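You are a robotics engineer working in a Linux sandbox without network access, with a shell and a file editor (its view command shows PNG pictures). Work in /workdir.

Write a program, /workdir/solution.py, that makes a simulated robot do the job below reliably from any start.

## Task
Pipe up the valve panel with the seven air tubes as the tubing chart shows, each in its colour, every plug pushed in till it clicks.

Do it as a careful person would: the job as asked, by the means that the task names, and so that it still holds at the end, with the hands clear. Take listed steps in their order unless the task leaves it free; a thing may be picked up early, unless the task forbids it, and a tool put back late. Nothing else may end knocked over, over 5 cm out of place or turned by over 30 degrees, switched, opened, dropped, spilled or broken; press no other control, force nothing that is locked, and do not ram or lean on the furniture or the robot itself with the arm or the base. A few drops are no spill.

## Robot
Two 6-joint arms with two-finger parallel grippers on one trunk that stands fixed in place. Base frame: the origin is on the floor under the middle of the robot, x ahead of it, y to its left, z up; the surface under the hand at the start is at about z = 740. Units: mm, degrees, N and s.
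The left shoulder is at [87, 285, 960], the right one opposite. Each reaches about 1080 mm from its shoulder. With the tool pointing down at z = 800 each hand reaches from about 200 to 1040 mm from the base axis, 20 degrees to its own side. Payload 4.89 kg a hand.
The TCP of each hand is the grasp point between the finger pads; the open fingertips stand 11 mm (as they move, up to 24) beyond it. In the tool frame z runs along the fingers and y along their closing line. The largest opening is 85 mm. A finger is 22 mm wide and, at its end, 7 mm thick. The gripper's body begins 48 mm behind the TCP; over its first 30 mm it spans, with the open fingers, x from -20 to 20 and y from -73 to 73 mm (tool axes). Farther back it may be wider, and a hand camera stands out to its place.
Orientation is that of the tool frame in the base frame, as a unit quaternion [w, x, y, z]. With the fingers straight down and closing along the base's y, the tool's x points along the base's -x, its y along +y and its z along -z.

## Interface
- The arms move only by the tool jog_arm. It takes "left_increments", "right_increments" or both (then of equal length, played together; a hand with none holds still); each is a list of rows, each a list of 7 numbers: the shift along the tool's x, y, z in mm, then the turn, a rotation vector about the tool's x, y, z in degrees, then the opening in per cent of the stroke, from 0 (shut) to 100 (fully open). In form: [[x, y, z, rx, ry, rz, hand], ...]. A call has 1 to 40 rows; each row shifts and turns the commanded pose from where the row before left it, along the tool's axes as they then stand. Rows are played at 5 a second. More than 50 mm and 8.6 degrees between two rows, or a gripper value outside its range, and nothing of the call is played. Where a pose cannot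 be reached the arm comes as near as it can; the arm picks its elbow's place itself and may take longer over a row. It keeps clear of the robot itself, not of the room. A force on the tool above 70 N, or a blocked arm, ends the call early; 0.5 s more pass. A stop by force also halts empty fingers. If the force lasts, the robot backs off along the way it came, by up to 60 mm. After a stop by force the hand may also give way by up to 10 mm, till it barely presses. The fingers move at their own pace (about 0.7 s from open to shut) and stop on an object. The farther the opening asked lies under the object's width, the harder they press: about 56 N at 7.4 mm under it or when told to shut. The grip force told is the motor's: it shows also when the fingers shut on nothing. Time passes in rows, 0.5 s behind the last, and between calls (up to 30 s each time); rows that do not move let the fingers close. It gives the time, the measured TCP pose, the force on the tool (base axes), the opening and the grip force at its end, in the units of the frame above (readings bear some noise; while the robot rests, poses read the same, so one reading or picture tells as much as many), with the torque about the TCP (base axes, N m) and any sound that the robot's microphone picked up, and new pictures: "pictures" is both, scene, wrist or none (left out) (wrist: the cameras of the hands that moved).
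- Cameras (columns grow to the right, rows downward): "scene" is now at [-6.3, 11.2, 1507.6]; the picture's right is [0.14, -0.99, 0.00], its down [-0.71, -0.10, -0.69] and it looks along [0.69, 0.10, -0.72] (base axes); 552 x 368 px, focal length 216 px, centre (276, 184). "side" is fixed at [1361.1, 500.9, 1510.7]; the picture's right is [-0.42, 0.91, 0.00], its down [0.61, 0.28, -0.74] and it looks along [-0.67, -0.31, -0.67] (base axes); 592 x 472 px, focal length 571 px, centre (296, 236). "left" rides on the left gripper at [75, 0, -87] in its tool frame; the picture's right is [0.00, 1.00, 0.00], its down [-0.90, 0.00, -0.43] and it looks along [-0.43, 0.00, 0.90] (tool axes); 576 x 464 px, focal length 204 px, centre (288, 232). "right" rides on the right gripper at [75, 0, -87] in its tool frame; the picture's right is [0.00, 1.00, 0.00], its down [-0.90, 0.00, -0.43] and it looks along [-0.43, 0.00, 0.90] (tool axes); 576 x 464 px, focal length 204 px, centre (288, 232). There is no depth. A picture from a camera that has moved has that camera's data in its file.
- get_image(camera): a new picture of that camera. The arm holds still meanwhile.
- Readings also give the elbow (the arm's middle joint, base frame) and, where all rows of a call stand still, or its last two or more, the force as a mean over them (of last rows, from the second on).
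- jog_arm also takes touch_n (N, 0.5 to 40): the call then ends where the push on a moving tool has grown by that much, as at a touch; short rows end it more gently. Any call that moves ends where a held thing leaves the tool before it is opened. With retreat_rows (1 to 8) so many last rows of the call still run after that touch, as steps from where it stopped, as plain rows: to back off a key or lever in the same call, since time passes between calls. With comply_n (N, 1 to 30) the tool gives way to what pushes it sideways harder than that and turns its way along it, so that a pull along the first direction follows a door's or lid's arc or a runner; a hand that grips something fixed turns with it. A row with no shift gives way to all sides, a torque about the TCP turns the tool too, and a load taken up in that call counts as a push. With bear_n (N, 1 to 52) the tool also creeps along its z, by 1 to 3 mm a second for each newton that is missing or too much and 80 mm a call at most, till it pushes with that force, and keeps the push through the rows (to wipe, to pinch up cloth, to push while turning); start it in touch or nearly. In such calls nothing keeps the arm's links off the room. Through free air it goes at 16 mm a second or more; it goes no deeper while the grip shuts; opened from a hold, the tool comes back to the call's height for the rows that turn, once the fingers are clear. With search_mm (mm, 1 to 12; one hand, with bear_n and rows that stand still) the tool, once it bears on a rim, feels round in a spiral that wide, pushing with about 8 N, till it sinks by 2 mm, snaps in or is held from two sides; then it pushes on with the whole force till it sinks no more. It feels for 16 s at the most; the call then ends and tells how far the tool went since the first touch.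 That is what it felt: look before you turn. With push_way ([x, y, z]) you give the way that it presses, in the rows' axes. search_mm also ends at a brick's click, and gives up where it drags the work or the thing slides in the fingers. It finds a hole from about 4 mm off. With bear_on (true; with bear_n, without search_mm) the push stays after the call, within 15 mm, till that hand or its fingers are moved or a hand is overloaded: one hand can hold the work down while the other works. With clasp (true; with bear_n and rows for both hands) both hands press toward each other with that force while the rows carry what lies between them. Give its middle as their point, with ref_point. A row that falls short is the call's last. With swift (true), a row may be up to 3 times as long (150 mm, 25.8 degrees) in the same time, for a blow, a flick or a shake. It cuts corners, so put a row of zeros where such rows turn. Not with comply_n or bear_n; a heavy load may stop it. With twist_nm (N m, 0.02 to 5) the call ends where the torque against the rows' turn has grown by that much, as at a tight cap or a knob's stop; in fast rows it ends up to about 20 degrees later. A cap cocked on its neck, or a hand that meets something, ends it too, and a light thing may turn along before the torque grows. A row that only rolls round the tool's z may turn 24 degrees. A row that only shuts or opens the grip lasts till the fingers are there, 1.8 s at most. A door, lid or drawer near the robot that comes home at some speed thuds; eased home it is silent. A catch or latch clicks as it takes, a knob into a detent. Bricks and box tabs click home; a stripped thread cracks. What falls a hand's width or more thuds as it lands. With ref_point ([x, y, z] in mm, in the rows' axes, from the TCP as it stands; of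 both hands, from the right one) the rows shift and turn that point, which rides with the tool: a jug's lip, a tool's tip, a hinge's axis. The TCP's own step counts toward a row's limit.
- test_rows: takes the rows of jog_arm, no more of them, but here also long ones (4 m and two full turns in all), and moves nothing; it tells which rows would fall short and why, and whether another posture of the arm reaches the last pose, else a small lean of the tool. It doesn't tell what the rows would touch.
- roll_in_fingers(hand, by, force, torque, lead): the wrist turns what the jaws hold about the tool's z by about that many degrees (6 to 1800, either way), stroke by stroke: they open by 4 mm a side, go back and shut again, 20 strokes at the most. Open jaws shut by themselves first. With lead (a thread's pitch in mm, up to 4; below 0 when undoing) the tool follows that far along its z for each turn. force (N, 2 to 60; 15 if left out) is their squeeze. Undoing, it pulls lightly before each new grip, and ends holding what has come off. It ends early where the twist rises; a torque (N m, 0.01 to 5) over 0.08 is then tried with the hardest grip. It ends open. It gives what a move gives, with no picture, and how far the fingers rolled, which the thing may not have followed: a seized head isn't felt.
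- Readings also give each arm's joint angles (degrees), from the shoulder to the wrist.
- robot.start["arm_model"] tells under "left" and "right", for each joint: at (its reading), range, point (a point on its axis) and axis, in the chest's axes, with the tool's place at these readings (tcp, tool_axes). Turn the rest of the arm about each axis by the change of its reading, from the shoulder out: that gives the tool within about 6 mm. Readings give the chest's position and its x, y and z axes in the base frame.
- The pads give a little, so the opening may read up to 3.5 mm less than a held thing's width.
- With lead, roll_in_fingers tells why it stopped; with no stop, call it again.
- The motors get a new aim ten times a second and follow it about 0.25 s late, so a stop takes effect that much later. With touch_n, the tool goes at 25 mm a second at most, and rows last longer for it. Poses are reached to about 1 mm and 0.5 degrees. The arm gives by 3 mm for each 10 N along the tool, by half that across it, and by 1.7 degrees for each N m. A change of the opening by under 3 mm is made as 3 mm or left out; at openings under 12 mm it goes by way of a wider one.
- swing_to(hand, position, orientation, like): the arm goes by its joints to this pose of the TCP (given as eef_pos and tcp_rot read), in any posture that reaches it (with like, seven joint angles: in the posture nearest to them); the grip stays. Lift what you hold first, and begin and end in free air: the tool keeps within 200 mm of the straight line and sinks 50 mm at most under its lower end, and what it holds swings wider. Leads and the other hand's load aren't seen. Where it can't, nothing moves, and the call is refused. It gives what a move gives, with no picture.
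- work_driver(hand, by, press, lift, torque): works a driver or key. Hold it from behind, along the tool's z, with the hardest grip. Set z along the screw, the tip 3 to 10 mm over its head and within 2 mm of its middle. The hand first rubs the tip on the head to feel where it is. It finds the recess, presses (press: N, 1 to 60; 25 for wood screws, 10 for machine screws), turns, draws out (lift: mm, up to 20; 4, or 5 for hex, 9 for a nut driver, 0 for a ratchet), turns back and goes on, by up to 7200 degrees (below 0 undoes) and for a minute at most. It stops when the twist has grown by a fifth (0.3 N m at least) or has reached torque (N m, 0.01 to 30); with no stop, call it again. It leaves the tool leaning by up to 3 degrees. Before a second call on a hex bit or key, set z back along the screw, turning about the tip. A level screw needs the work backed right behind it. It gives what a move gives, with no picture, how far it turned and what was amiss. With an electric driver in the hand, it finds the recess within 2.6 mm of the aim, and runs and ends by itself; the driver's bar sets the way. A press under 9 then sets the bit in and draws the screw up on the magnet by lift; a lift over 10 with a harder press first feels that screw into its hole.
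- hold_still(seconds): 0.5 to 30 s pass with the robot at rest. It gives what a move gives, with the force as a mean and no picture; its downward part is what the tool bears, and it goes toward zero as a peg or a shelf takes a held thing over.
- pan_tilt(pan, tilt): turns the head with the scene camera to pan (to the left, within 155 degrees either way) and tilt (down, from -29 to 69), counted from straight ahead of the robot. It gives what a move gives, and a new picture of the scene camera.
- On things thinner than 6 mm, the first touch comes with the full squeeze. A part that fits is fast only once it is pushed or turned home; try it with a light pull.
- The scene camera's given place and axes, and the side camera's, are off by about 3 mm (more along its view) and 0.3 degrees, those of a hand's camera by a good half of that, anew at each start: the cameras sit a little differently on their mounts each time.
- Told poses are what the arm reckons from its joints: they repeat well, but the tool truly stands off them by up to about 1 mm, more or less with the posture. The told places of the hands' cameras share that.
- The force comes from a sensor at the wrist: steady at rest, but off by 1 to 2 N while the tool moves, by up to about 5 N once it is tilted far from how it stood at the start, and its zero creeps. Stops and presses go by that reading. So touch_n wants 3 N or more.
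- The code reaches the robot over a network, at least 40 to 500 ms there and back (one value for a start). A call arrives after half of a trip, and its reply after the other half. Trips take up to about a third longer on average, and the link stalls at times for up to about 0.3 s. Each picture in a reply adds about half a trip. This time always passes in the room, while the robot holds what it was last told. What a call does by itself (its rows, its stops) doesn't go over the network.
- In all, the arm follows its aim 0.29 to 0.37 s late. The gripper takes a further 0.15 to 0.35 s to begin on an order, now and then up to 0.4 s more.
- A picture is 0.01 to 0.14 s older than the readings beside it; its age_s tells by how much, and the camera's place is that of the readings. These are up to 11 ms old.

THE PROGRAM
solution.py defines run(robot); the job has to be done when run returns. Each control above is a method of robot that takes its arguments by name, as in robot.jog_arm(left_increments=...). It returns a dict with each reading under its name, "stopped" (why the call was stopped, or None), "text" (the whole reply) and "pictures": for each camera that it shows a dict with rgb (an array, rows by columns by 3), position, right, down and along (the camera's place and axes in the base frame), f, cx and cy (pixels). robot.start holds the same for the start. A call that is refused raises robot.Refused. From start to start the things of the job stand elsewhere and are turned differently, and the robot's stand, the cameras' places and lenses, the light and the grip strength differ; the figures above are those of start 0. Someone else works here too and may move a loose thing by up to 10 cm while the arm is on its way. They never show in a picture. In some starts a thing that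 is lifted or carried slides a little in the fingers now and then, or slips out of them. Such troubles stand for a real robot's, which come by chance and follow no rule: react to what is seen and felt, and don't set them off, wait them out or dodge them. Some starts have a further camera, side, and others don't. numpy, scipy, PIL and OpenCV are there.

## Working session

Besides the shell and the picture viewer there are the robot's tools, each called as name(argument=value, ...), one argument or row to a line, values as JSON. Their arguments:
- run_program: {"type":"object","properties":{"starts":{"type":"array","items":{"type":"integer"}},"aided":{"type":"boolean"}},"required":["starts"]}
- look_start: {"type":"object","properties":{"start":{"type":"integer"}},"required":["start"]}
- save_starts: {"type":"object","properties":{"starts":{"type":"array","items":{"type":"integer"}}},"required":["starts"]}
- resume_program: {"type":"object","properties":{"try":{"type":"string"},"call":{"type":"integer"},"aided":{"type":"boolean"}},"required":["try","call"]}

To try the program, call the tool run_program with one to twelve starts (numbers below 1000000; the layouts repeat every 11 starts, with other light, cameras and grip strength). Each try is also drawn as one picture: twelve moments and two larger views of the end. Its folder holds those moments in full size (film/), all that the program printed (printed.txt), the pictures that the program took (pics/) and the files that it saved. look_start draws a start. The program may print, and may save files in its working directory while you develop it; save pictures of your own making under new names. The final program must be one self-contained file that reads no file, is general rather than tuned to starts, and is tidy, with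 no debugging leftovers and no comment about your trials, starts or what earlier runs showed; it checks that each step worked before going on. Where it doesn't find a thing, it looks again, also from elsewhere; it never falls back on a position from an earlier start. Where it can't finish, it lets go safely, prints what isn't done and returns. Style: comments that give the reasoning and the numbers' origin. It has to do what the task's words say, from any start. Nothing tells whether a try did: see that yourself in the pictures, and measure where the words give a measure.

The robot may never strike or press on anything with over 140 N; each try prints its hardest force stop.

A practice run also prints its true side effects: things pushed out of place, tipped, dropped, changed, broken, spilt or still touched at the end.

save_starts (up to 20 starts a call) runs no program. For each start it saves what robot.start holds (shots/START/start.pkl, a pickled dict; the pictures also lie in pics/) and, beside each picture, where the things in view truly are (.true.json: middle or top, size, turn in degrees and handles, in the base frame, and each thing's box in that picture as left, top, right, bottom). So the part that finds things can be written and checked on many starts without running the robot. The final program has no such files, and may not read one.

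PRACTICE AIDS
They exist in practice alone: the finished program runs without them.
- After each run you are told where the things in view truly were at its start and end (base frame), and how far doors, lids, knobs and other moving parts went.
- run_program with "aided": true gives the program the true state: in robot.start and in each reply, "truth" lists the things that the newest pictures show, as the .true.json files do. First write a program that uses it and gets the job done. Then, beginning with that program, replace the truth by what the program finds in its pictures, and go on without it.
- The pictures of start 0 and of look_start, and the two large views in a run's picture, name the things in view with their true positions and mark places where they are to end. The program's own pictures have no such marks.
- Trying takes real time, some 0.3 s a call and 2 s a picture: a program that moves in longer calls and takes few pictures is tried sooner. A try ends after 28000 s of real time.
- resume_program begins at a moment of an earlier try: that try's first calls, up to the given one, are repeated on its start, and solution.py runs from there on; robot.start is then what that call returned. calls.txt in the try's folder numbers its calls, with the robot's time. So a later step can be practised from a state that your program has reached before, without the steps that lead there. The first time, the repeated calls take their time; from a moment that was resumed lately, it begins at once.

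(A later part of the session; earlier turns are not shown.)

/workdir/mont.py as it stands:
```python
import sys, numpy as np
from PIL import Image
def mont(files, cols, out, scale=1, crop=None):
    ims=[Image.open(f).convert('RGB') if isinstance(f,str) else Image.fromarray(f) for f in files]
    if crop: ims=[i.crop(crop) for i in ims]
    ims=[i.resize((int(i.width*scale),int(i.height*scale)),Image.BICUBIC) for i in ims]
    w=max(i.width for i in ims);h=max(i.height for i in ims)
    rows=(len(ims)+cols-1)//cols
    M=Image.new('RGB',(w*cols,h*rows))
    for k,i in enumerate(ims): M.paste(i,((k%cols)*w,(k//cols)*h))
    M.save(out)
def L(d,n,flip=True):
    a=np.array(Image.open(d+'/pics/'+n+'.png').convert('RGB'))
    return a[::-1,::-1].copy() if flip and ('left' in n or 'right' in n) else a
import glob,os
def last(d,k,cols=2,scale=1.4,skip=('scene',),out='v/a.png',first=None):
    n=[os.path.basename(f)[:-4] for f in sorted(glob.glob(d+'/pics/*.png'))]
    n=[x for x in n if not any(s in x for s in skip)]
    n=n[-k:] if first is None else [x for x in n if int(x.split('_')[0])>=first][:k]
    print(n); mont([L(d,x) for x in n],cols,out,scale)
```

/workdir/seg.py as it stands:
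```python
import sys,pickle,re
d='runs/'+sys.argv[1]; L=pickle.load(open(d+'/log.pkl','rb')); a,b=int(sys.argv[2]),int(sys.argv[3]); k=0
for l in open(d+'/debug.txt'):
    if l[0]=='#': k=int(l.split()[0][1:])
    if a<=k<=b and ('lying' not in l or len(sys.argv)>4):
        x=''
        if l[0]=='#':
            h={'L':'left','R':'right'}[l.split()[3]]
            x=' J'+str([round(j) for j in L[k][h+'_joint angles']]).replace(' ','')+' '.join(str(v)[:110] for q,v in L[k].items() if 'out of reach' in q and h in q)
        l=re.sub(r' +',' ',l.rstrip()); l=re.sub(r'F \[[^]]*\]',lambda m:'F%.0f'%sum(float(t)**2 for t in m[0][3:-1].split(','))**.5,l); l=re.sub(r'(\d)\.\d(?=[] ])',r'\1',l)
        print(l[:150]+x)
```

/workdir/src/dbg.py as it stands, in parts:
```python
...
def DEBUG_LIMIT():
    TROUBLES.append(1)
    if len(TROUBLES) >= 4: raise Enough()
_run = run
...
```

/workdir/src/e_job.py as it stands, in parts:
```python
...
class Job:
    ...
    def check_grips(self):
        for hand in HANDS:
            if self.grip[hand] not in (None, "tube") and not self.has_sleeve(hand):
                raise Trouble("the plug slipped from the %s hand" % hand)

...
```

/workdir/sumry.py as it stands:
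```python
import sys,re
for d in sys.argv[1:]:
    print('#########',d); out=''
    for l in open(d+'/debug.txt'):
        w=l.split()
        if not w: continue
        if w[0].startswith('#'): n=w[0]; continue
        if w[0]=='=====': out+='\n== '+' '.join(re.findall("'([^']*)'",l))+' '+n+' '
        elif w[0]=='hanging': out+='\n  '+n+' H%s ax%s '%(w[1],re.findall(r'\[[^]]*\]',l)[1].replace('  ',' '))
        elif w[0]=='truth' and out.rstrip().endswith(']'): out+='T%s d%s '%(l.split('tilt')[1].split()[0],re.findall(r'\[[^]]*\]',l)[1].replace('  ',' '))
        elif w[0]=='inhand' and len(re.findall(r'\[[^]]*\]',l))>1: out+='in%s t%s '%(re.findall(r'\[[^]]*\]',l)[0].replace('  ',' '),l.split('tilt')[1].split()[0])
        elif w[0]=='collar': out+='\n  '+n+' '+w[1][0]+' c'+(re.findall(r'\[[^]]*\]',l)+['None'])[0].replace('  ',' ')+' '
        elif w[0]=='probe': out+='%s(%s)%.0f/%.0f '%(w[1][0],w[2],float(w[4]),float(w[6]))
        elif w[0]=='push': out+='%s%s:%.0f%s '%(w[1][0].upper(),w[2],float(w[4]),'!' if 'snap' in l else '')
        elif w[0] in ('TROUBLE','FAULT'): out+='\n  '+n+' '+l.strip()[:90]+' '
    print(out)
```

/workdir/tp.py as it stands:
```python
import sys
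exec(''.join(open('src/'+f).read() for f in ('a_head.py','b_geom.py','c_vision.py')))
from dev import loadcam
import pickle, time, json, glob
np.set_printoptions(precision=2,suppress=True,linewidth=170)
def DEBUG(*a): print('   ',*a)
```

resume_program(
  try="025_start22",
  call=186,
  aided=true,
)

```text
start 22: the program ran to its end; ended at 652 s after 31 calls; force stops 0; side effects: none; picture: runs/028_start22/film.png
truly, at the start (base frame, mm): black air tube middle [722.0, 300.0, 743.0]; black tube plug middle [713.0, 467.0, 746.0], turned 160.0 degrees; black tube plug middle [724.0, 133.0, 746.0], turned -57.0 degrees; blue air tube middle [711.0, 389.0, 746.0]; blue tube plug middle [785.0, 539.0, 746.0], turned 154.0 degrees; blue tube plug middle [654.0, 233.0, 746.0], turned -16.0 degrees; yellow air tube middle [703.0, -27.0, 743.0]; yellow tube plug middle [676.0, 138.0, 747.0], turned -175.0 degrees; yellow tube plug middle [731.0, -192.0, 746.0], turned 10.0 degrees; blue air tube middle [681.0, 399.0, 744.0]; blue tube plug middle [647.0, 563.0, 746.0], turned 3.0 degrees; blue tube plug middle [726.0, 239.0, 750.0], turned -57.0 degrees; yellow air tube middle [692.0, -207.0, 743.0]; yellow tube plug middle [720.0, -42.0, 746.0], turned -101.0 degrees; yellow tube plug middle [665.0, -372.0, 746.0], turned -162.0 degrees; blue air tube middle [707.0, 235.0, 747.0]
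truly, at the end (base frame, mm): black air tube middle [720.0, 300.0, 743.0]; black tube plug middle [713.0, 467.0, 747.0], turned -177.0 degrees; black tube plug middle [724.0, 133.0, 747.0], turned 1.0 degrees; blue air tube middle [863.0, 35.0, 863.0]; blue tube plug middle [788.0, 10.0, 802.0], turned 21.0 degrees; blue tube plug middle [858.0, 97.0, 800.0], turned 139.0 degrees; yellow air tube middle [701.0, -27.0, 743.0]; yellow tube plug middle [677.0, 138.0, 747.0], turned -172.0 degrees; yellow tube plug middle [730.0, -192.0, 747.0], turned 10.0 degrees; blue air tube middle [862.0, 20.0, 861.0]; blue tube plug middle [788.0, 79.0, 802.0], turned -30.0 degrees; blue tube plug middle [858.0, -48.0, 800.0], turned -125.0 degrees; yellow air tube middle [837.0, -33.0, 876.0]; yellow tube plug middle [788.0, 45.0, 802.0], turned -109.0 degrees; yellow tube plug middle [858.0, -82.0, 800.0], turned -135.0 degrees; blue air tube middle [705.0, 235.0, 747.0]
True
```

resume_program(
  try="025_start29",
  call=77,
  aided=true,
)

```text
start 29: the program ran to its end; ended at 298 s after 25 calls; force stops 0; side effects: none; picture: runs/029_start29/film.png
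truly, at the start (base frame, mm): black air tube middle [703.0, 164.0, 744.0]; black tube plug middle [664.0, 325.0, 747.0], turned -68.0 degrees; black tube plug middle [721.0, -2.0, 746.0], turned 2.0 degrees; blue air tube middle [685.0, 245.0, 743.0]; blue tube plug middle [699.0, 411.0, 746.0], turned -8.0 degrees; blue tube plug middle [674.0, 78.0, 746.0], turned -27.0 degrees; yellow air tube middle [675.0, -238.0, 743.0]; yellow tube plug middle [685.0, -72.0, 746.0], turned -22.0 degrees; yellow tube plug middle [664.0, -405.0, 746.0], turned -167.0 degrees; blue air tube middle [637.0, 234.0, 743.0]; blue tube plug middle [637.0, 401.0, 746.0], turned -153.0 degrees; blue tube plug middle [638.0, 67.0, 746.0], turned -14.0 degrees; yellow air tube middle [633.0, -224.0, 743.0]; yellow tube plug middle [634.0, -57.0, 746.0], turned -19.0 degrees; yellow tube plug middle [632.0, -391.0, 746.0], turned -164.0 degrees; blue air tube middle [594.0, 210.0, 743.0]
truly, at the end (base frame, mm): black air tube middle [703.0, 164.0, 744.0]; black tube plug middle [664.0, 325.0, 747.0], turned -68.0 degrees; black tube plug middle [721.0, -2.0, 746.0], turned 2.0 degrees; blue air tube middle [685.0, 245.0, 743.0]; blue tube plug middle [699.0, 411.0, 746.0], turned -8.0 degrees; blue tube plug middle [674.0, 78.0, 746.0], turned -27.0 degrees; yellow air tube middle [675.0, -238.0, 743.0]; yellow tube plug middle [685.0, -72.0, 746.0], turned -22.0 degrees; yellow tube plug middle [664.0, -405.0, 746.0], turned -167.0 degrees; blue air tube middle [637.0, 234.0, 743.0]; blue tube plug middle [637.0, 401.0, 746.0], turned -153.0 degrees; blue tube plug middle [638.0, 67.0, 746.0], turned -14.0 degrees; yellow air tube middle [864.0, -106.0, 832.0]; yellow tube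 plug middle [858.0, -38.0, 800.0], turned -149.0 degrees; yellow tube plug middle [788.0, -123.0, 802.0], turned -145.0 degrees; blue air tube middle [594.0, 210.0, 743.0]
True
```

```bash
cd /workdir && python sumry.py runs/028_start22 runs/029_start29 | cut -c1-140; python seg.py 028_start22 4 22; python seg.py 029_start29 6 12
```

```text
######### runs/028_start22

  #4 H0.85 ax[-38.6 -20.8 -36.8] T49 d[-0.3 -0.  1.8] 
  #14 H0.87 ax[ 17.6  5.4 -54.3] T19 d[-0.7 -0.2 -0.4] 
  #20 l c[0. 0.1 0. ] in[-1.2 -0.5 -0.7] t1 
  #20 r c[0.3 0.1 0. ] in[ 0.2 0.5 -1. ] t1 l(0)7/5 r(0)10/5 R34:16! L34:13! 
######### runs/029_start29

  #6 H0.8 ax[ 9.7 -38.5 -41.3] T44 d[0.1 2.3 2.3] 
  #12 l c[-0.1 -0.5 0. ] in[ 0.8 0. -2.5] t1 
  #12 r c[ 0.1 -0.1 0. ] in[ 1.3 -1.3 2.4] t0 l(0)10/7 r(0)7/8 L34:14 L43:14 L52:18! R34:13! 
#4 562 sight_hanging:729 L [621 87 936] err [-0 0 0] az -60 ln 25 bk 0 F1 gap 85.2 J[12,19,0,108,145,72,-45]
 hanging 0.85 [635 29 866] [-38 -20 -36] discord 0.19 least 0.81 drift 0.0
 truth [630.0, 27.0, 864] tilt 49 truth-est [-0 -0. 1]
#6 566 take_hanging:782 L [624 76 878] err [ 0 -0 -0] az -60 ln 33 bk -50 F3 gap 45.2 J[1,36,0,95,105,36,-56]
#7 568 take_hanging:783 L [644 42 878] err [ 0 -0 -0] az -60 ln 33 bk -50 F2 gap 45.2 J[4,39,0,90,107,35,-51]
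#8 570 take_hanging:784 L [644 42 878] err [-0 -0 -0. ] az -60 ln 33 bk -50 F2 gap 12.8 J[4,39,0,90,107,35,-51]
 inhand left ahead/side/down [-1 -0 -0] tilt 49 expected tilt 50.13
#9 576 take_tube:824 L [ 645 45 1105] err [-0 -0 0] az -60 ln 34 bk 0 F2 gap 12.8 J[13,13,0,94,132,66,-41]
#9 576 take_tube:824 R [643 -8 856. ] err [0 1 0] az 60 ln 75 bk 0 F1 gap 12.8 J[9,55,0,109,232,41,-18]
#10 578 let_go:795 R [643 -8 855] err [ 0 0 -0] az 60 ln 75 bk 0 F1 gap 50.0 J[9,55,0,109,232,41,-18]
#11 579 let_go:796 R [611 -65 866] err [0 0 0] az 60 ln 75 bk 0 F1 gap 50.0 J[2,51,0,119,234,35,-22]
#12 584 sight_hanging:729 R [669 -51 937] err [ 0 -0 0] az 112 ln 25 bk -0 F1 gap 85.2 J[12,33,0,80,108,65,-101]
#13 587 sight_hanging:729 R [644 -54 937] err [-0 0 0. ] az 86 ln 25 bk 0 F1 gap 85.2 J[12,26,0,95,128,66,-72]
#14 589 sight_hanging:729 R [621 -48 938] err [ 0 -0 0] az 60 ln 25 bk 0 F1 gap 85.2 J[16,22,0,104,144,72,-42]
 hanging 0.87 [620 14 852. ] [ 17 5 -54] discord 0.62 least 0.65 drift 0.12
 truth [622.0, 15.0, 845] tilt 19 truth-est [-0 -0 -0]
#16 593 take_hanging:782 R [592. -28 868] err [ 0 -0 0] az 60 ln 48 bk -13 F1 gap 45.2 J[16,34,0,123,201,66,-40]
#17 595 take_hanging:783 R [612 6 867] err [ 0 -0 -0] az 60 ln 48 bk -13 F1 gap 45.2 J[19,36,0,117,199,68,-38]
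#18 597 take_hanging:784 R [612 6 867] err [ 0 -0 -0] az 60 ln 48 bk -13 F1 gap 12.8 J[19,36,0,117,199,68,-38]
 inhand right ahead/side/down [ 0 0 -0] tilt 19 expected tilt 18.72
#19 601 plug_in:840 L [659 1. 890] err [-0 -0 -0] az 0 ln 35 bk 0 F2 gap 12.8 J[30,35,0,99,165,107,25]
#19 601 plug_in:840 R [ 732 -132 890] err [-0 -0 0] az 55 ln 35 bk -0 F0 gap 12.8 J[4,32,0,101,158,64,-45]
#20 607 plug_in:843 L [781 46 850] err [-1 0 -0] az 0 ln 35 bk 0 F2 gap 12.8 J[22,46,0,86,165,102,18]
#20 607 plug_in:843 R [854 -87. 850] err [-0 1 0] az 55 ln 35 bk -0 F0 gap 12.8 J[7,50,0,76,150,65,-42]
 collar left [0. 0 0. ]
 inhand left ahead/side/down [-1 -0 -0] tilt 1 expected tilt 0.09 [-2 0 29]
 collar right [0 0 0. ]
 inhand right ahead/side/down [ 0 0 -1. ] tilt 1 expected tilt 0.15 [-0 1 30]
#21 609 holes:877 L [782 46 846] err [-0. 0 -0] az 0 ln 35 bk 0 F3 gap 12.8 J[22,46,0,86,165,102,18]
#22 614 holes:879 L [781 45 833] err [0. 0. 0.] az 1 ln 35 bk -0 F3 gap 12 stopped in row 2 (left hand): it sank and bears again, or is held from two  J[22,48,0,86,168,103,18]
 probe left 0 depth 7.03 sunk 5.4
#6 237 sight_hanging:729 L [621 73 936] err [ 0 0 -0] az -60 ln 24 bk -0 F2 gap 85.3 J[13,20,0,106,144,72,-44]
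 hanging 0 [651 23 852] [ 9 -38 -41] discord 0 least 0.63 drift 0.16
 truth [653.0, 21.0, 850] tilt 44 truth-est [0 2 2]
#8 242 take_hanging:782 L [602 45 863] err [ 0 -0 0] az -15 ln 61 bk -40 F2 gap 45.2 J[17,48,0,124,239,74,37]
#9 244 take_hanging:783 L [641 36 863] err [ 0 0 -0] az -15 ln 61 bk -40 F3 gap 45.2 J[17,49,0,117,234,74,37]
#10 245 take_hanging:784 L [641 36 863] err [ 0 0 -0] az -15 ln 61 bk -40 F3 gap 12.7 J[17,49,0,117,234,74,37]
 inhand left ahead/side/down [-0. 0 -2] tilt 43 expected tilt 43.72
#11 250 plug_in:840 L [738 28 888] err [-0 -0 -0] az -60 ln 42 bk -0 F2 gap 12.7 J[11,39,0,95,165,59,-40]
#11 250 plug_in:840 R [665 -63 893] err [-0 0 0] az 10 ln 35 bk -0 F3 gap 12.7 J[22,30,0,108,173,97,10]
#12 257 plug_in:843 L [854 -31 848] err [-0 -0 -0] az -60 ln 42 bk -0 F2 gap 12.7 J[14,57,0,67,156,61,-38]
#12 257 plug_in:843 R [ 781 -124 853] err [ 0 -0 0] az 10 ln 35 bk -0 F2 gap 12.7 J[13,41,0,95,172,92,2]
 collar left [-0 -0 0. ]
 inhand left ahead/side/down [ 0 0. -2] tilt 1 expected tilt 0.27 [-0 -1 31]
 collar right [ 0 -0 0. ]
 inhand right ahead/side/down [ 1 -1 2] tilt 0 expected tilt 0.14 [ 2 -1 26]
```

```bash
cd /workdir && sed -i 's/>= 4: raise Enough/>= 10: raise Enough/' src/dbg.py; ./build.sh e_job.py src/fault.py
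```

```text
1130 solution.py
```

run_program(
  starts=[33,34,35,36,37,38,39,40],
  aided=true,
)

```text
start 33: the program ran to its end; ended at 1206 s after 478 calls; force stops 0; side effects: air line blue b a on the floor; air line blue b b on the floor; picture: runs/030_start33/film.png
truly, at the start (base frame, mm): black air tube middle [722.0, 300.0, 743.0]; black tube plug middle [713.0, 467.0, 746.0], turned 160.0 degrees; black tube plug middle [724.0, 133.0, 746.0], turned -57.0 degrees; blue air tube middle [711.0, 389.0, 746.0]; blue tube plug middle [785.0, 539.0, 746.0], turned 154.0 degrees; blue tube plug middle [654.0, 233.0, 746.0], turned -16.0 degrees; yellow air tube middle [703.0, -27.0, 743.0]; yellow tube plug middle [676.0, 138.0, 747.0], turned -175.0 degrees; yellow tube plug middle [731.0, -192.0, 746.0], turned 10.0 degrees; blue air tube middle [681.0, 399.0, 744.0]; blue tube plug middle [647.0, 563.0, 746.0], turned 3.0 degrees; blue tube plug middle [726.0, 239.0, 750.0], turned -57.0 degrees; yellow air tube middle [692.0, -207.0, 743.0]; yellow tube plug middle [720.0, -42.0, 746.0], turned -101.0 degrees; yellow tube plug middle [665.0, -372.0, 746.0], turned -162.0 degrees; blue air tube middle [707.0, 235.0, 747.0]
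truly, at the end (base frame, mm): black air tube middle [780.0, 226.0, 882.0]; black tube plug middle [812.0, 259.0, 798.0], turned -103.0 degrees; black tube plug middle [788.0, 181.0, 794.0], turned -91.0 degrees; yellow air tube middle [858.0, 146.0, 872.0]; yellow tube plug middle [858.0, 208.0, 800.0], turned -84.0 degrees; yellow tube plug middle [788.0, 112.0, 802.0], turned -158.0 degrees; blue air tube middle [865.0, 34.0, 856.0]; blue tube plug middle [858.0, 97.0, 800.0], turned -83.0 degrees; blue tube plug middle [788.0, 11.0, 802.0], turned -156.0 degrees; yellow air tube middle [858.0, -2.0, 860.0]; yellow tube plug middle [788.0, 45.0, 802.0], turned -86.0 degrees; yellow tube plug middle [858.0, -82.0, 800.0], turned -100.0 degrees; blue air tube middle [860.0, 29.0, 862.0]; blue tube plug middle [788.0, 79.0, 802.0], turned -13.0 degrees; blue tube plug middle [858.0, -48.0, 800.0], turned -168.0 degrees; yellow air tube middle [865.0, -5.0, 848.0]
Not done: the blue tube from RED OPEN to 1A.

start 34: the program ran to its end; ended at 1138 s after 426 calls; force stops 0; side effects: none; picture: runs/030_start34/film.png
truly, at the start (base frame, mm): black air tube middle [673.0, 137.0, 743.0]; black tube plug middle [673.0, 304.0, 746.0], turned -93.0 degrees; black tube plug middle [673.0, -30.0, 746.0], turned -24.0 degrees; blue air tube middle [640.0, 191.0, 743.0]; blue tube plug middle [648.0, 358.0, 746.0], turned -156.0 degrees; blue tube plug middle [632.0, 24.0, 746.0], turned -16.0 degrees; yellow air tube middle [674.0, -300.0, 743.0]; yellow tube plug middle [631.0, -139.0, 746.0], turned 5.0 degrees; yellow tube plug middle [723.0, -460.0, 746.0], turned -155.0 degrees; blue air tube middle [587.0, 164.0, 743.0]; blue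 tube plug middle [590.0, 331.0, 746.0], turned -154.0 degrees; blue tube plug middle [584.0, -3.0, 746.0], turned -15.0 degrees; yellow air tube middle [595.0, -214.0, 743.0]; yellow tube plug middle [626.0, -50.0, 746.0], turned -24.0 degrees; yellow tube plug middle [564.0, -378.0, 746.0], turned -179.0 degrees; blue air tube middle [553.0, 196.0, 743.0]
truly, at the end (base frame, mm): black air tube middle [787.0, 58.0, 870.0]; black tube plug middle [762.0, 108.0, 798.0], turned -106.0 degrees; black tube plug middle [738.0, 32.0, 794.0], turned -152.0 degrees; blue air tube middle [797.0, -120.0, 877.0]; blue tube plug middle [738.0, -71.0, 802.0], turned -34.0 degrees; blue tube plug middle [808.0, -198.0, 800.0], turned -99.0 degrees; yellow air tube middle [812.0, -17.0, 851.0]; yellow tube plug middle [808.0, 57.0, 800.0], turned -122.0 degrees; yellow tube plug middle [738.0, -37.0, 802.0], turned -160.0 degrees; blue air tube middle [810.0, -113.0, 868.0]; blue tube plug middle [808.0, -53.0, 800.0], turned -81.0 degrees; blue tube plug middle [738.0, -139.0, 802.0], turned -157.0 degrees; yellow air tube middle [815.0, -156.0, 843.0]; yellow tube plug middle [808.0, -87.0, 800.0], turned -89.0 degrees; yellow tube plug middle [738.0, -173.0, 802.0], turned -145.0 degrees; blue air tube middle [791.0, 49.0, 883.0]
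All seven tubes are in; every plug has clicked.

start 35: the program ran to its end; ended at 1395 s after 504 calls; force stops 0; side effects: none; picture: runs/030_start35/film.png
truly, at the start (base frame, mm): black air tube middle [670.0, 137.0, 743.0]; black tube plug middle [669.0, 304.0, 746.0], turned -150.0 degrees; black tube plug middle [671.0, -30.0, 746.0], turned -149.0 degrees; blue air tube middle [617.0, 90.0, 743.0]; blue tube plug middle [612.0, 257.0, 746.0], turned -151.0 degrees; blue tube plug middle [624.0, -77.0, 746.0], turned -12.0 degrees; yellow air tube middle [675.0, -348.0, 743.0]; yellow tube plug middle [666.0, -181.0, 746.0], turned -5.0 degrees; yellow tube plug middle [682.0, -514.0, 746.0], turned -151.0 degrees; blue air tube middle [660.0, 200.0, 743.0]; blue tube plug middle [657.0, 367.0, 746.0], turned -165.0 degrees; blue tube plug middle [656.0, 33.0, 746.0], turned -7.0 degrees; yellow air tube middle [627.0, -245.0, 743.0]; yellow tube plug middle [584.0, -84.0, 746.0], turned 4.0 degrees; yellow tube plug middle [665.0, -408.0, 746.0], turned -127.0 degrees; blue air tube middle [559.0, 168.0, 743.0]
truly, at the end (base frame, mm): black air tube middle [788.0, 11.0, 869.0]; black tube plug middle [762.0, 59.0, 798.0], turned -108.0 degrees; black tube plug middle [738.0, -18.0, 794.0], turned -150.0 degrees; blue air tube middle [803.0, -193.0, 839.0]; blue tube plug middle [738.0, -121.0, 802.0], turned -87.0 degrees; blue tube plug middle [808.0, -248.0, 800.0], turned 147.0 degrees; yellow air tube middle [799.0, -212.0, 879.0]; yellow tube plug middle [738.0, -155.0, 802.0], turned -26.0 degrees; yellow tube plug middle [808.0, -282.0, 800.0], turned -102.0 degrees; blue air tube middle [807.0, -19.0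, 872.0]; blue tube plug middle [808.0, 41.0, 800.0], turned -81.0 degrees; blue tube plug middle [738.0, -53.0, 802.0], turned -154.0 degrees; yellow air tube middle [804.0, -43.0, 876.0]; yellow tube plug middle [808.0, 8.0, 800.0], turned -122.0 degrees; yellow tube plug middle [738.0, -87.0, 802.0], turned -72.0 degrees; blue air tube middle [815.0, -158.0, 859.0]
All seven tubes are in; every plug has clicked.

start 36: the program ran to its end; ended at 934 s after 345 calls; force stops 0; side effects: none; picture: runs/030_start36/film.png
truly, at the start (base frame, mm): black air tube middle [719.0, 320.0, 743.0]; black tube plug middle [740.0, 485.0, 746.0], turned -100.0 degrees; black tube plug middle [699.0, 154.0, 746.0], turned -31.0 degrees; blue air tube middle [678.0, 369.0, 743.0]; blue tube plug middle [689.0, 536.0, 746.0], turned -157.0 degrees; blue tube plug middle [667.0, 202.0, 746.0], turned -18.0 degrees; yellow air tube middle [706.0, -190.0, 743.0]; yellow tube plug middle [678.0, -25.0, 746.0], turned -3.0 degrees; yellow tube plug middle [734.0, -354.0, 746.0], turned -159.0 degrees; blue air tube middle [618.0, 262.0, 743.0]; blue tube plug middle [622.0, 429.0, 746.0], turned 171.0 degrees; blue tube plug middle [607.0, 96.0, 746.0], turned 166.0 degrees; yellow air tube middle [649.0, -21.0, 743.0]; yellow tube plug middle [661.0, 145.0, 746.0], turned -116.0 degrees; yellow tube plug middle [635.0, -188.0, 746.0], turned -172.0 degrees; blue air tube middle [601.0, 321.0, 743.0]
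truly, at the end (base frame, mm): black air tube middle [838.0, 211.0, 869.0]; black tube plug middle [812.0, 259.0, 798.0], turned -107.0 degrees; black tube plug middle [788.0, 182.0, 794.0], turned -152.0 degrees; blue air tube middle [861.0, 170.0, 853.0]; blue tube plug middle [858.0, 242.0, 800.0], turned -82.0 degrees; blue tube plug middle [788.0, 146.0, 802.0], turned -112.0 degrees; yellow air tube middle [856.0, -4.0, 865.0]; yellow tube plug middle [788.0, 45.0, 802.0], turned -76.0 degrees; blue air tube middle [851.0, 32.0, 873.0]; blue tube plug middle [788.0, 79.0, 802.0], turned -40.0 degrees; blue tube plug middle [858.0, -48.0, 800.0], turned -89.0 degrees; yellow air tube middle [864.0, -7.0, 842.0]; yellow tube plug middle [858.0, 63.0, 800.0], turned -90.0 degrees; yellow tube plug middle [788.0, -23.0, 802.0], turned -148.0 degrees; blue air tube middle [863.0, 37.0, 865.0]; blue tube plug middle [858.0, 97.0, 800.0], turned -86.0 degrees
All seven tubes are in; every plug has clicked.

start 37: the program ran to its end; ended at 1421 s after 493 calls; force stops 0; side effects: none; picture: runs/030_start37/film.png
truly, at the start (base frame, mm): black air tube middle [629.0, 117.0, 743.0]; black tube plug middle [638.0, 283.0, 746.0], turned -96.0 degrees; black tube plug middle [620.0, -50.0, 746.0], turned -27.0 degrees; blue air tube middle [676.0, 168.0, 743.0]; blue tube plug middle [687.0, 335.0, 746.0], turned -157.0 degrees; blue tube plug middle [665.0, 2.0, 746.0], turned -17.0 degrees; yellow air tube middle [661.0, -279.0, 743.0]; yellow tube plug middle [672.0, -113.0, 746.0], turned -7.0 degrees; yellow tube plug middle [655.0, -446.0, 746.0], turned -179.0 degrees; blue air tube middle [590.0, 189.0, 743.0]; blue tube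 plug middle [583.0, 356.0, 746.0], turned -151.0 degrees; blue tube plug middle [597.0, 22.0, 746.0], turned -11.0 degrees; yellow air tube middle [646.0, -219.0, 743.0]; yellow tube plug middle [649.0, -52.0, 746.0], turned -8.0 degrees; yellow tube plug middle [626.0, -384.0, 746.0], turned -82.0 degrees; blue air tube middle [545.0, 132.0, 743.0]
truly, at the end (base frame, mm): black air tube middle [786.0, 62.0, 871.0]; black tube plug middle [762.0, 109.0, 798.0], turned -109.0 degrees; black tube plug middle [738.0, 32.0, 794.0], turned -151.0 degrees; blue air tube middle [810.0, 26.0, 868.0]; blue tube plug middle [808.0, 92.0, 800.0], turned -87.0 degrees; blue tube plug middle [738.0, -3.0, 802.0], turned -157.0 degrees; yellow air tube middle [808.0, -154.0, 867.0]; yellow tube plug middle [738.0, -105.0, 802.0], turned -23.0 degrees; yellow tube plug middle [808.0, -232.0, 800.0], turned -100.0 degrees; blue air tube middle [813.0, -113.0, 861.0]; blue tube plug middle [808.0, -53.0, 800.0], turned -86.0 degrees; blue tube plug middle [738.0, -139.0, 802.0], turned -149.0 degrees; yellow air tube middle [752.0, 27.0, 810.0]; yellow tube plug middle [808.0, 58.0, 800.0], turned -145.0 degrees; yellow tube plug middle [738.0, -37.0, 802.0], turned -155.0 degrees; blue air tube middle [804.0, -114.0, 870.0]
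All seven tubes are in; every plug has clicked.

start 38: the program ran to its end; ended at 1138 s after 425 calls; force stops 0; side effects: none; picture: runs/030_start38/film.png
truly, at the start (base frame, mm): black air tube middle [753.0, 18.0, 745.0]; black tube plug middle [757.0, 184.0, 746.0], turned 2.0 degrees; black tube plug middle [738.0, -149.0, 746.0], turned 177.0 degrees; blue air tube middle [766.0, 156.0, 744.0]; blue tube plug middle [759.0, 323.0, 746.0], turned 0.0 degrees; blue tube plug middle [765.0, -10.0, 746.0], turned 177.0 degrees; yellow air tube middle [693.0, -336.0, 745.0]; yellow tube plug middle [723.0, -177.0, 746.0], turned -26.0 degrees; yellow tube plug middle [735.0, -491.0, 746.0], turned -145.0 degrees; blue air tube middle [748.0, 80.0, 743.0]; blue tube plug middle [793.0, 241.0, 746.0], turned -43.0 degrees; blue tube plug middle [705.0, -81.0, 746.0], turned -47.0 degrees; yellow air tube middle [761.0, -375.0, 744.0]; yellow tube plug middle [734.0, -211.0, 746.0], turned -160.0 degrees; yellow tube plug middle [785.0, -540.0, 746.0], turned 6.0 degrees; blue air tube middle [690.0, 185.0, 743.0]
truly, at the end (base frame, mm): black air tube middle [878.0, 14.0, 878.0]; black tube plug middle [862.0, 58.0, 798.0], turned -105.0 degrees; black tube plug middle [838.0, -18.0, 794.0], turned -152.0 degrees; blue air tube middle [892.0, -18.0, 882.0]; blue tube plug middle [908.0, 42.0, 800.0], turned 12.0 degrees; blue tube plug middle [838.0, -53.0, 802.0], turned 83.0 degrees; yellow air tube middle [915.0, -206.0, 842.0]; blue air tube middle [908.0, -159.0, 872.0]; yellow air tube middle [900.0, -211.0, 878.0]; blue air tube middle [881.0, -159.0, 871.0]; blue tube plug middle [908.0, -248.0, 800.0], turned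 149.0 degrees; blue tube plug middle [838.0, -121.0, 802.0], turned -168.0 degrees; yellow air tube middle [911.0, -68.0, 854.0]; yellow tube plug middle [908.0, 7.0, 800.0], turned -125.0 degrees; yellow tube plug middle [838.0, -87.0, 802.0], turned -162.0 degrees
All seven tubes are in; every plug has clicked.

start 39: the program ran to its end; ended at 1236 s after 425 calls; force stops 0; side effects: none; picture: runs/030_start39/film.png
truly, at the start (base frame, mm): black air tube middle [776.0, 264.0, 743.0]; black tube plug middle [780.0, 431.0, 746.0], turned -94.0 degrees; black tube plug middle [773.0, 97.0, 746.0], turned -25.0 degrees; blue air tube middle [733.0, 297.0, 743.0]; blue tube plug middle [738.0, 464.0, 746.0], turned -155.0 degrees; blue tube plug middle [728.0, 130.0, 746.0], turned -15.0 degrees; yellow air tube middle [755.0, -222.0, 743.0]; yellow tube plug middle [728.0, -57.0, 746.0], turned 6.0 degrees; yellow tube plug middle [781.0, -387.0, 746.0], turned -174.0 degrees; blue air tube middle [688.0, 327.0, 743.0]; blue tube plug middle [698.0, 494.0, 746.0], turned -157.0 degrees; blue tube plug middle [678.0, 161.0, 746.0], turned -17.0 degrees; yellow air tube middle [761.0, -162.0, 744.0]; yellow tube plug middle [759.0, 5.0, 746.0], turned 1.0 degrees; yellow tube plug middle [733.0, -324.0, 746.0], turned 162.0 degrees; blue air tube middle [644.0, 261.0, 743.0]
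truly, at the end (base frame, mm): black air tube middle [780.0, 264.0, 744.0]; black tube plug middle [798.0, 429.0, 746.0], turned 170.0 degrees; black tube plug middle [778.0, 97.0, 747.0], turned -1.0 degrees; blue air tube middle [910.0, 126.0, 867.0]; blue tube plug middle [838.0, 97.0, 802.0], turned -156.0 degrees; yellow air tube middle [911.0, -53.0, 863.0]; yellow tube plug middle [908.0, -132.0, 800.0], turned 37.0 degrees; yellow tube plug middle [838.0, -5.0, 802.0], turned -157.0 degrees; blue air tube middle [907.0, -21.0, 867.0]; blue tube plug middle [908.0, -98.0, 800.0], turned 19.0 degrees; blue tube plug middle [838.0, 29.0, 802.0], turned -167.0 degrees; yellow air tube middle [914.0, -53.0, 842.0]; yellow tube plug middle [838.0, -73.0, 802.0], turned 42.0 degrees; yellow tube plug middle [908.0, 13.0, 800.0], turned 126.0 degrees; blue air tube middle [914.0, -18.0, 859.0]; blue tube plug middle [838.0, -39.0, 802.0], turned 31.0 degrees
Not done: the black tube from AIR OUT to AIR IN.

start 40: the program ran to its end; ended at 922 s after 337 calls; force stops 0; side effects: none; picture: runs/030_start40/film.png
truly, at the start (base frame, mm): black air tube middle [703.0, 164.0, 744.0]; black tube plug middle [664.0, 325.0, 747.0], turned -68.0 degrees; black tube plug middle [721.0, -2.0, 746.0], turned 2.0 degrees; blue air tube middle [685.0, 245.0, 743.0]; blue tube plug middle [699.0, 411.0, 746.0], turned -8.0 degrees; blue tube plug middle [674.0, 78.0, 746.0], turned -27.0 degrees; yellow air tube middle [675.0, -238.0, 743.0]; yellow tube plug middle [685.0, -72.0, 746.0], turned -22.0 degrees; yellow tube plug middle [664.0, -405.0, 746.0], turned -167.0 degrees; blue air tube middle [637.0, 234.0, 743.0]; blue tube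 plug middle [637.0, 401.0, 746.0], turned -153.0 degrees; blue tube plug middle [638.0, 67.0, 746.0], turned -14.0 degrees; yellow air tube middle [633.0, -224.0, 743.0]; yellow tube plug middle [634.0, -57.0, 746.0], turned -19.0 degrees; yellow tube plug middle [632.0, -391.0, 746.0], turned -164.0 degrees; blue air tube middle [594.0, 210.0, 743.0]
truly, at the end (base frame, mm): black air tube middle [839.0, 108.0, 868.0]; black tube plug middle [812.0, 159.0, 798.0], turned -49.0 degrees; black tube plug middle [788.0, 81.0, 794.0], turned 149.0 degrees; blue air tube middle [855.0, 78.0, 874.0]; blue tube plug middle [858.0, 141.0, 800.0], turned -83.0 degrees; blue tube plug middle [788.0, 46.0, 802.0], turned -156.0 degrees; yellow air tube middle [848.0, 34.0, 872.0]; yellow tube plug middle [858.0, 108.0, 800.0], turned -90.0 degrees; yellow tube plug middle [788.0, 13.0, 802.0], turned -157.0 degrees; blue air tube middle [849.0, -68.0, 874.0]; blue tube plug middle [788.0, -21.0, 802.0], turned -34.0 degrees; blue tube plug middle [858.0, -148.0, 800.0], turned -97.0 degrees; yellow air tube middle [865.0, -107.0, 842.0]; yellow tube plug middle [858.0, -37.0, 800.0], turned -88.0 degrees; yellow tube plug middle [788.0, -123.0, 802.0], turned -149.0 degrees; blue air tube middle [862.0, -66.0, 863.0]
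All seven tubes are in; every plug has clicked.
```

```bash
cd /workdir && for s in 33 34 35 36 37 38 39 40; do echo "## $s"; python sumry.py runs/030_start$s | grep -E 'FAULT|TROUBLE|T[2-9][0-9] ' | cut -c1-90 | tr -s ' ' | sed 's/TROUBLE/T:/; s/the plug slipped from the/slip/; s/ d\[.*//' | tr '\n' '|' | cut -c1-1500; echo; done
```

```text
## 33
 #13 FAULT right of 1 row -1 0 sight_hanging | #15 T: slip right hand | #44 FAULT left of 2 row 7 14 plug_in | #45 T: slip left hand | #83 FAULT left of 1 row -1 0 sight_hanging | #85 T: slip left hand | #163 FAULT left of 2 row 2 10 plug_in | #164 T: slip left hand | #181 H0.78 ax[ -7.9 -40.3 -40. ] T50| #208 FAULT right of 1 row 2 20 pick | #209 T: slip right hand | #244 FAULT left of 2 row 18 30 plug_in | #246 T: slip left hand | #277 H0.85 ax[ 7. -42.4 -37.9] T49| #344 T: no blue plug is to be seen | #350 T: no blue plug is to be seen | #356 T: no blue plug is to be seen | #362 T: no blue plug is to be seen | #368 T: no blue plug is to be seen | #374 T: no blue plug is to be seen | #380 T: no blue plug is to be seen | #386 T: no blue plug is to be seen | #392 T: no blue plug is to be seen | #398 T: no blue plug is to be seen | #425 FAULT right of 1 row -1 0 sight_hanging | #427 T: slip right hand | #456 H0.65 ax[-20.7 29.4 -44.6] T37|

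## 34
 #72 FAULT left of 2 row 0 12 plug_in | #73 T: slip left hand | #121 FAULT right of 1 row -1 0 let_go | #125 T: slip right hand | #177 FAULT right of 1 row 4 20 pick | #178 T: slip right hand | #250 FAULT left of 2 row 11 28 plug_in | #252 T: slip left hand | #268 H0.82 ax[ -1.5 -41.2 -39.8] T47| #305 FAULT right of 1 row -1 0 take_hanging | #307 T: slip right hand | #342 FAULT left of 2 row 13 30 plug_in | #344 T: slip left hand |

## 35
 #12 FAULT right of 1 row -1 0 sight_hanging | #14 T: slip right hand | #44 FAULT left of 2 row 12 31 plug_in | #55 T: the plug does not go into TEAL SHUT | #105 T: the plug does not go into TEAL SHUT | #136 T: the plug does not go into TEAL SHUT | #224 FAULT right of 1 row -1 0 take_hanging | #226 T: slip right hand | #283 H0.9 ax[ 35.5 23.6 -38.2] T48| #287 FAULT left of 2 row 19 27 take_tube | #288 T: slip left hand | #370 FAULT right of 1 row -1 0 sight_hanging | #372 T: slip right hand | #431 FAULT left of 2 row 7 21 take_tube | #432 T: slip left hand |

## 36
 #97 FAULT left of 1 row 8 20 pick | #98 T: slip left hand | #170 FAULT left of 2 row 1 12 plug_in | #171 T: slip left hand | #183 H0.75 ax[ -3.5 -43.2 -37.4] T51| #272 FAULT right of 2 row 2 12 plug_in | #273 T: slip right hand | #280 H0.9 ax[-14. 41.4 -37. ] T49|

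## 37
 #10 FAULT right of 1 row 9 20 pick | #11 T: slip right hand | #41 FAULT left of 2 row 23 30 plug_in | #52 T: the plug does not go into TEAL SHUT | #71 H0.65 ax[ -0. -41.1 -40. ] T49| #74 FAULT right of 1 row -1 0 take_hanging | #78 T: slip right hand | #140 FAULT left of 1 row -1 0 take_hanging | #142 T: slip left hand | #305 H0.77 ax[ 4.5 -43.1 -37.5] T49| #316 H0.86 ax[ 7.5 35.3 -44.5] T39| #319 FAULT left of 1 row -1 0 take_hanging | #323 T: slip left hand | #361 H0.88 ax[ 0.3 -45.7 -34.6] T60| #372 H0.89 ax[ 12.6 30.1 -47.1] T36| #418 FAULT left of 2 row 14 28 plug_in | #420 T: slip left hand |

## 38
 #119 FAULT right of 1 row -1 0 take_hanging | #123 T: slip right hand | #154 FAULT left of 1 row -1 0 sight_hanging | #156 T: slip left hand | #175 H0.96 ax[-37.7 20.2 -38.1] T48| #214 FAULT right of 1 row 7 31 take_tube | #215 T: slip right hand | #286 FAULT left of 2 row 14 28 plug_in | #288 T: slip left hand | #363 H0.95 ax[-15.1 -12.2 -53.9] T20|

## 39
 #17 FAULT right of 1 row -1 0 take_hanging | #19 T: slip right hand | #29 T: the fingers did not shut on the sleeve alone | #81 FAULT left of 1 row 0 10 take_tube | #82 T: slip left hand | #182 FAULT right of 1 row -1 0 take_hanging | #185 T: slip right hand | #289 FAULT right of 2 row 2 21 take_tube | #290 T: slip right hand | #333 T: the fingers did not shut on the sleeve alone | #341 T: the plug is not where it seemed to be | #349 T: the plug is not where it seemed to be | #357 T: the plug is not where it seemed to be | #365 T: the plug is not where it seemed to be | #373 T: the plug is not where it seemed to be | #381 T: the plug is not where it seemed to be | #390 T: something is in the way of the plug | #404 T: the fingers did not shut on the sleeve alone | #418 T: the fingers did not shut on the sleeve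 alone |

## 40
 #74 FAULT left of 2 row 0 12 plug_in | #75 T: slip left hand | #136 FAULT left of 2 row 6 13 plug_in | #137 T: slip left hand |
```

```bash
cd /workdir && grep -n '=====' runs/030_start39/debug.txt | tail -1; awk '/===== black/{f=1} f' runs/030_start39/debug.txt | tr -s ' ' | cut -c1-140 | head -40
```

```text
523:      ===== black [('AIR OUT', -85, 33), ('AIR IN', 0, 35)]
 ===== black [('AIR OUT', -85, 33), ('AIR IN', 0, 35)]
#327 975.7 choose:668 L [739.4 335.6 986.6] err [ 0.7 -0.3 -0.8] az -0 ln 5.1 bk -0 F [-0.3, 0.4, 0.2] gap 22.4 
#327 975.7 choose:668 R [ 738. -244. 987.8] err [-0.3 -0.4 0.7] az -0 ln 5.0 bk -0 F [-0.9, 0.6, 0.1] gap 22.4 
 lying black 0.85 [780.4 422.3 746.9] 89.09 0.99 0.32 0.0 doubt 0.27 drawback 0.41
#328 978.5 pick:688 R [ 717.1 -383.9 986.9] err [-0.8 -0.3 -0.2] az 30 ln 0.0 bk -0 F [-0.2, 0.6, 0.0] gap 22.4 
#329 984.1 pick:693 L [780.4 422.2 843.6] err [ 0. -0.1 -0.3] az -91 ln 0.1 bk -0 F [-0.4, 0.3, -0.1] gap 22.4 
 lying black 0.45 [786. 423.7 746.9] 82.04 0.87 0.31 0.0 doubt 0.7 drawback 1.05
 truth [780.0, 431.0, 746.0] tilt 90 truth-est [-6.9 0.4 -0.9]
#330 987.8 pick:706 L [786.2 423.6 780.7] err [ 0.2 -0.1 -1.2] az -98 ln 0.0 bk -0 F [-0.7, 0.6, 0.0] gap 22.4 
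#331 989.7 pick:708 L [785.9 423.5 773.5] err [-0.1 -0.2 13.6] az -98 ln 0.0 bk -0 F [-1.1, -0.2, 0.3] gap 22.4 stopped in row 6 (left hand)
#332 991.5 pick:709 L [786.3 423.9 775.8] err [0.4 0.4 2.3] az -98 ln 0.0 bk -0 F [-1.0, 0.9, 4.8] gap 0.0 
#333 993.5 pick:711 L [786.4 423.9 776. ] err [0.3 0.2 1.6] az -98 ln 0.0 bk -0 F [-0.3, 0.8, 0.5] gap 20.8 
 TROUBLE the fingers did not shut on the sleeve alone
#335 996.5 recover:992 L [784.9 423.8 986.2] err [-1.3 0. -1.2] az -98 ln 0.0 bk -0 F [-0.5, 0.3, -0.3] gap 40.0 
#336 998.1 recover:992 R [ 717.2 -383.6 986.9] err [-0.4 0.1 -0.2] az 30 ln 0.1 bk -0 F [0.1, 0.5, -0.1] gap 40.4 
#337 1003.0 choose:668 L [738.3 335.2 985.7] err [-0.4 -0.7 -1.7] az -0 ln 5.1 bk 0 F [-0.9, 1.0, 0.1] gap 40.0 
#337 1003.0 choose:668 R [ 738.6 -243.9 986.6] err [ 0.3 -0.3 -0.5] az -0 ln 5.0 bk 0 F [-0.1, 0.5, -0.2] gap 40.4 
 lying black 0.74 [784.4 421.5 746.9] 83.72 0.99 0.36 0.0 doubt 0.41 drawback 0.62
#338 1005.7 choose:668 L [737.7 185.5 986.3] err [-0.4 -0.4 -1.1] az -20 ln -0.0 bk 0 F [-0.4, 0.3, -0.1] gap 40.0 
#338 1005.7 choose:668 R [738.9 -93.4 986.8] err [ 0.3 0.2 -0.3] az 20 ln 0.0 bk -0 F [0.1, 0.3, 0.1] gap 40.4 
 lying black 0.72 [784.4 421.3 746.9] 84.01 0.99 0.27 0.0 doubt 0.4 drawback 0.6
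#339 1009.4 choose:668 L [839.1 475.4 986.5] err [-0.1 -0.1 -0.9] az -30 ln 0.1 bk -0 F [-0.9, -0.2, -0.5] gap 40.0 
#339 1009.4 choose:668 R [ 837.7 -374.1 986.8] err [-0.3 -0.2 -0.3] az 30 ln 0.0 bk -0 F [-0.2, 0.8, -0.5] gap 40.4 
 lying black 0.7 [777.1 153. 746.9] 87.24 1.0 0.85 0.01 doubt 0.35 drawback 3.81
 lying black 0.61 [784. 423.1 746.9] 82.87 0.96 0.44 0.0 doubt 0.56 drawback 0.84
#340 1011.9 pick:688 R [ 717.4 -384.3 986.9] err [-0.5 -0.7 -0.2] az 30 ln 0.1 bk -0 F [0.1, 0.2, -0.2] gap 40.4 
#341 1016.4 pick:693 L [784.5 421.6 843.4] err [ 0.1 0.1 -0.5] az -96 ln 0.0 bk -0 F [-1.0, -0.1, 0.0] gap 20.8 
 TROUBLE the plug is not where it seemed to be
#343 1019.0 recover:992 L [784.1 421.5 986.8] err [-0.3 -0. -0.6] az -96 ln 0.0 bk -0 F [0.0, 0.4, -0.8] gap 40.0 
#344 1020.2 recover:992 R [ 717.9 -384. 987. ] err [ 0.2 -0.1 -0.1] az 30 ln 0.1 bk -0 F [0.3, 0.6, -0.4] gap 40.4 
#345 1024.9 choose:668 L [738.5 335.9 987. ] err [-0.2 0. -0.4] az -0 ln 5.0 bk 0 F [-0.7, 0.5, -0.7] gap 40.0 
#345 1024.9 choose:668 R [ 738.2 -243.3 987.5] err [-0.1 0.3 0.4] az -0 ln 5.0 bk 0 F [-0.3, 0.5, 0.0] gap 40.4 
 lying black 0.7 [784. 421.9 746.9] 83.34 0.99 0.32 0.0 doubt 0.46 drawback 0.68
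#346 1027.6 choose:668 L [737.7 185.3 986.4] err [-0.4 -0.6 -1. ] az -20 ln -0.1 bk -0 F [-0.5, 0.2, -0.4] gap 40.0 
#346 1027.6 choose:668 R [739. -93.7 986.7] err [ 0.4 -0.1 -0.4] az 20 ln -0.1 bk -0 F [-0.4, 0.0, -0.1] gap 40.4 
 lying black 0.74 [784.4 421.1 746.9] 83.44 1.0 0.25 0.0 doubt 0.4 drawback 0.6
 lying black 0.63 [804.2 -90.1 754.6] 170.42 1.0 0.42 0.0 doubt 0.4 drawback 1.6
 lying black 0.54 [801.1 49.6 754.6] 46.4 0.72 0.13 0.0 doubt 0.61 drawback 3.42
#347 1031.4 choose:668 L [839.6 475.2 987.5] err [ 0.4 -0.3 0.1] az -30 ln 0.1 bk -0 F [-0.7, -0.1, -0.4] gap 40.0 
#347 1031.4 choose:668 R [ 837.4 -374.2 986.9] err [-0.6 -0.3 -0.2] az 30 ln -0.0 bk 0 F [-0.3, 1.0, -0.4] gap 40.4 
```

```bash
cd /workdir && python show.py 030_start39 3 1 327:l 329:l 341:l; cat show.py | head -30; cat lying.py; cat t14.py
```

```text
import sys,pickle,numpy as np,cv2
from mont import mont
# usage: show.py run cols scale  idx:cam[:crop] ...
L=pickle.load(open('runs/'+sys.argv[1]+'/log.pkl','rb')); ims=[]
for a in sys.argv[4:]:
    k,c,*cr=a.split(':'); c={'l':'left','r':'right','s':'side'}[c]; k=int(k)
    while c not in L[k].get('pictures',{}): k+=1
    im=L[k]['pictures'][c]['rgb']
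    if c!='side': im=im[::-1,::-1]
    if cr: im=cv2.resize(im[140:300,188:388].copy(),(576,464),interpolation=cv2.INTER_CUBIC)
    im=im.copy(); cv2.putText(im,'%d %s'%(k,c),(5,15),0,.5,(255,0,0)); ims.append(im)
mont(ims,int(sys.argv[2]),'v/a.png',float(sys.argv[3]))
from t14 import *
out=[]
for d in sys.argv[1:]:
    L,C=setup(d); col=None; n=0
    for l in open(d+'/debug.txt'):
        w=l.split()
        if not w: continue
        if w[0]=='=====': col=w[1]; n+=1
        if w[0][0]=='#' and w[2].split(':')[0] in ('choose','pick'):
            k=int(w[0][1:]); h={'L':'left','R':'right'}[w[3]]
            if h not in L[k].get('pictures',{}): continue
            kind=w[2].split(':')[0]
            if kind=='choose' and n not in (1,4,7): continue
            T=[t for t in L[k].get('truth',[]) if 'plug' in t['name']]
            out.append(dict(d=d,k=k,h=h,col=col,kind=kind,T=T,pic=L[k]['pictures'][h],mount=C[h][1],panel=(C[h][0].origin,C[h][0].yaw)))
pickle.dump(out,open('v/lying.pkl','wb')); print(len(out))
from tp import *
import tp,re
from mont import mont
tp.DEBUG=lambda *a:None
def setup(d):
    L=pickle.load(open(d+'/log.pkl','rb'))
    p0=find_panel([View(L[0]['pictures'][h]) for h in HANDS])
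    return L,{h:calibrate([View(L[i]['pictures'][h]) for i in range(1,5)],p0) for h in HANDS}
def crop(v,c,fits=(),w=40,S=8,im=None):
    u=v.project(c).astype(int); im=v.picture['rgb'] if im is None else cv2.cvtColor((np.clip(im,0,1)*255).astype(np.uint8),cv2.COLOR_GRAY2RGB)
    im=cv2.copyMakeBorder(im,w,w,w,w,0)[max(0,u[1]):u[1]+2*w,max(0,u[0]):u[0]+2*w]
    im=cv2.resize(im,None,fx=S,fy=S,interpolation=cv2.INTER_CUBIC)
    for (cc,a),col in zip(fits,[(255,0,0),(0,255,0)]):
        for p in v.project(outline(v,cc[None],a[None],0)[0]): cv2.circle(im,tuple(((p-u+w)*S).astype(int)),2,col,-1)
    return im[::-1,::-1].copy()
if __name__=='__main__':
    ims=[]
    for d,k,h in [('runs/011_start1',12,'left'),('runs/011_start1',22,'right'),('runs/011_start9',12,'left'),('runs/011_start2',12,'left')]:
        L,C=setup(d); panel,mount=C[h]
        vs=[View(L[i]['pictures'][h],mount) for i in (k,k+1)]
        near=panel.to_base((-150,-60-(45 if h=='right' else 0),55))
        f=find_hanging(vs,'yellow',near,60)
        for v in vs: ims+=[crop(v,f[0],[f],S=5),crop(v,f[0],[f],S=5,im=v.likeness('yellow'))]
    mont(ims,4,'v/a.png')
```

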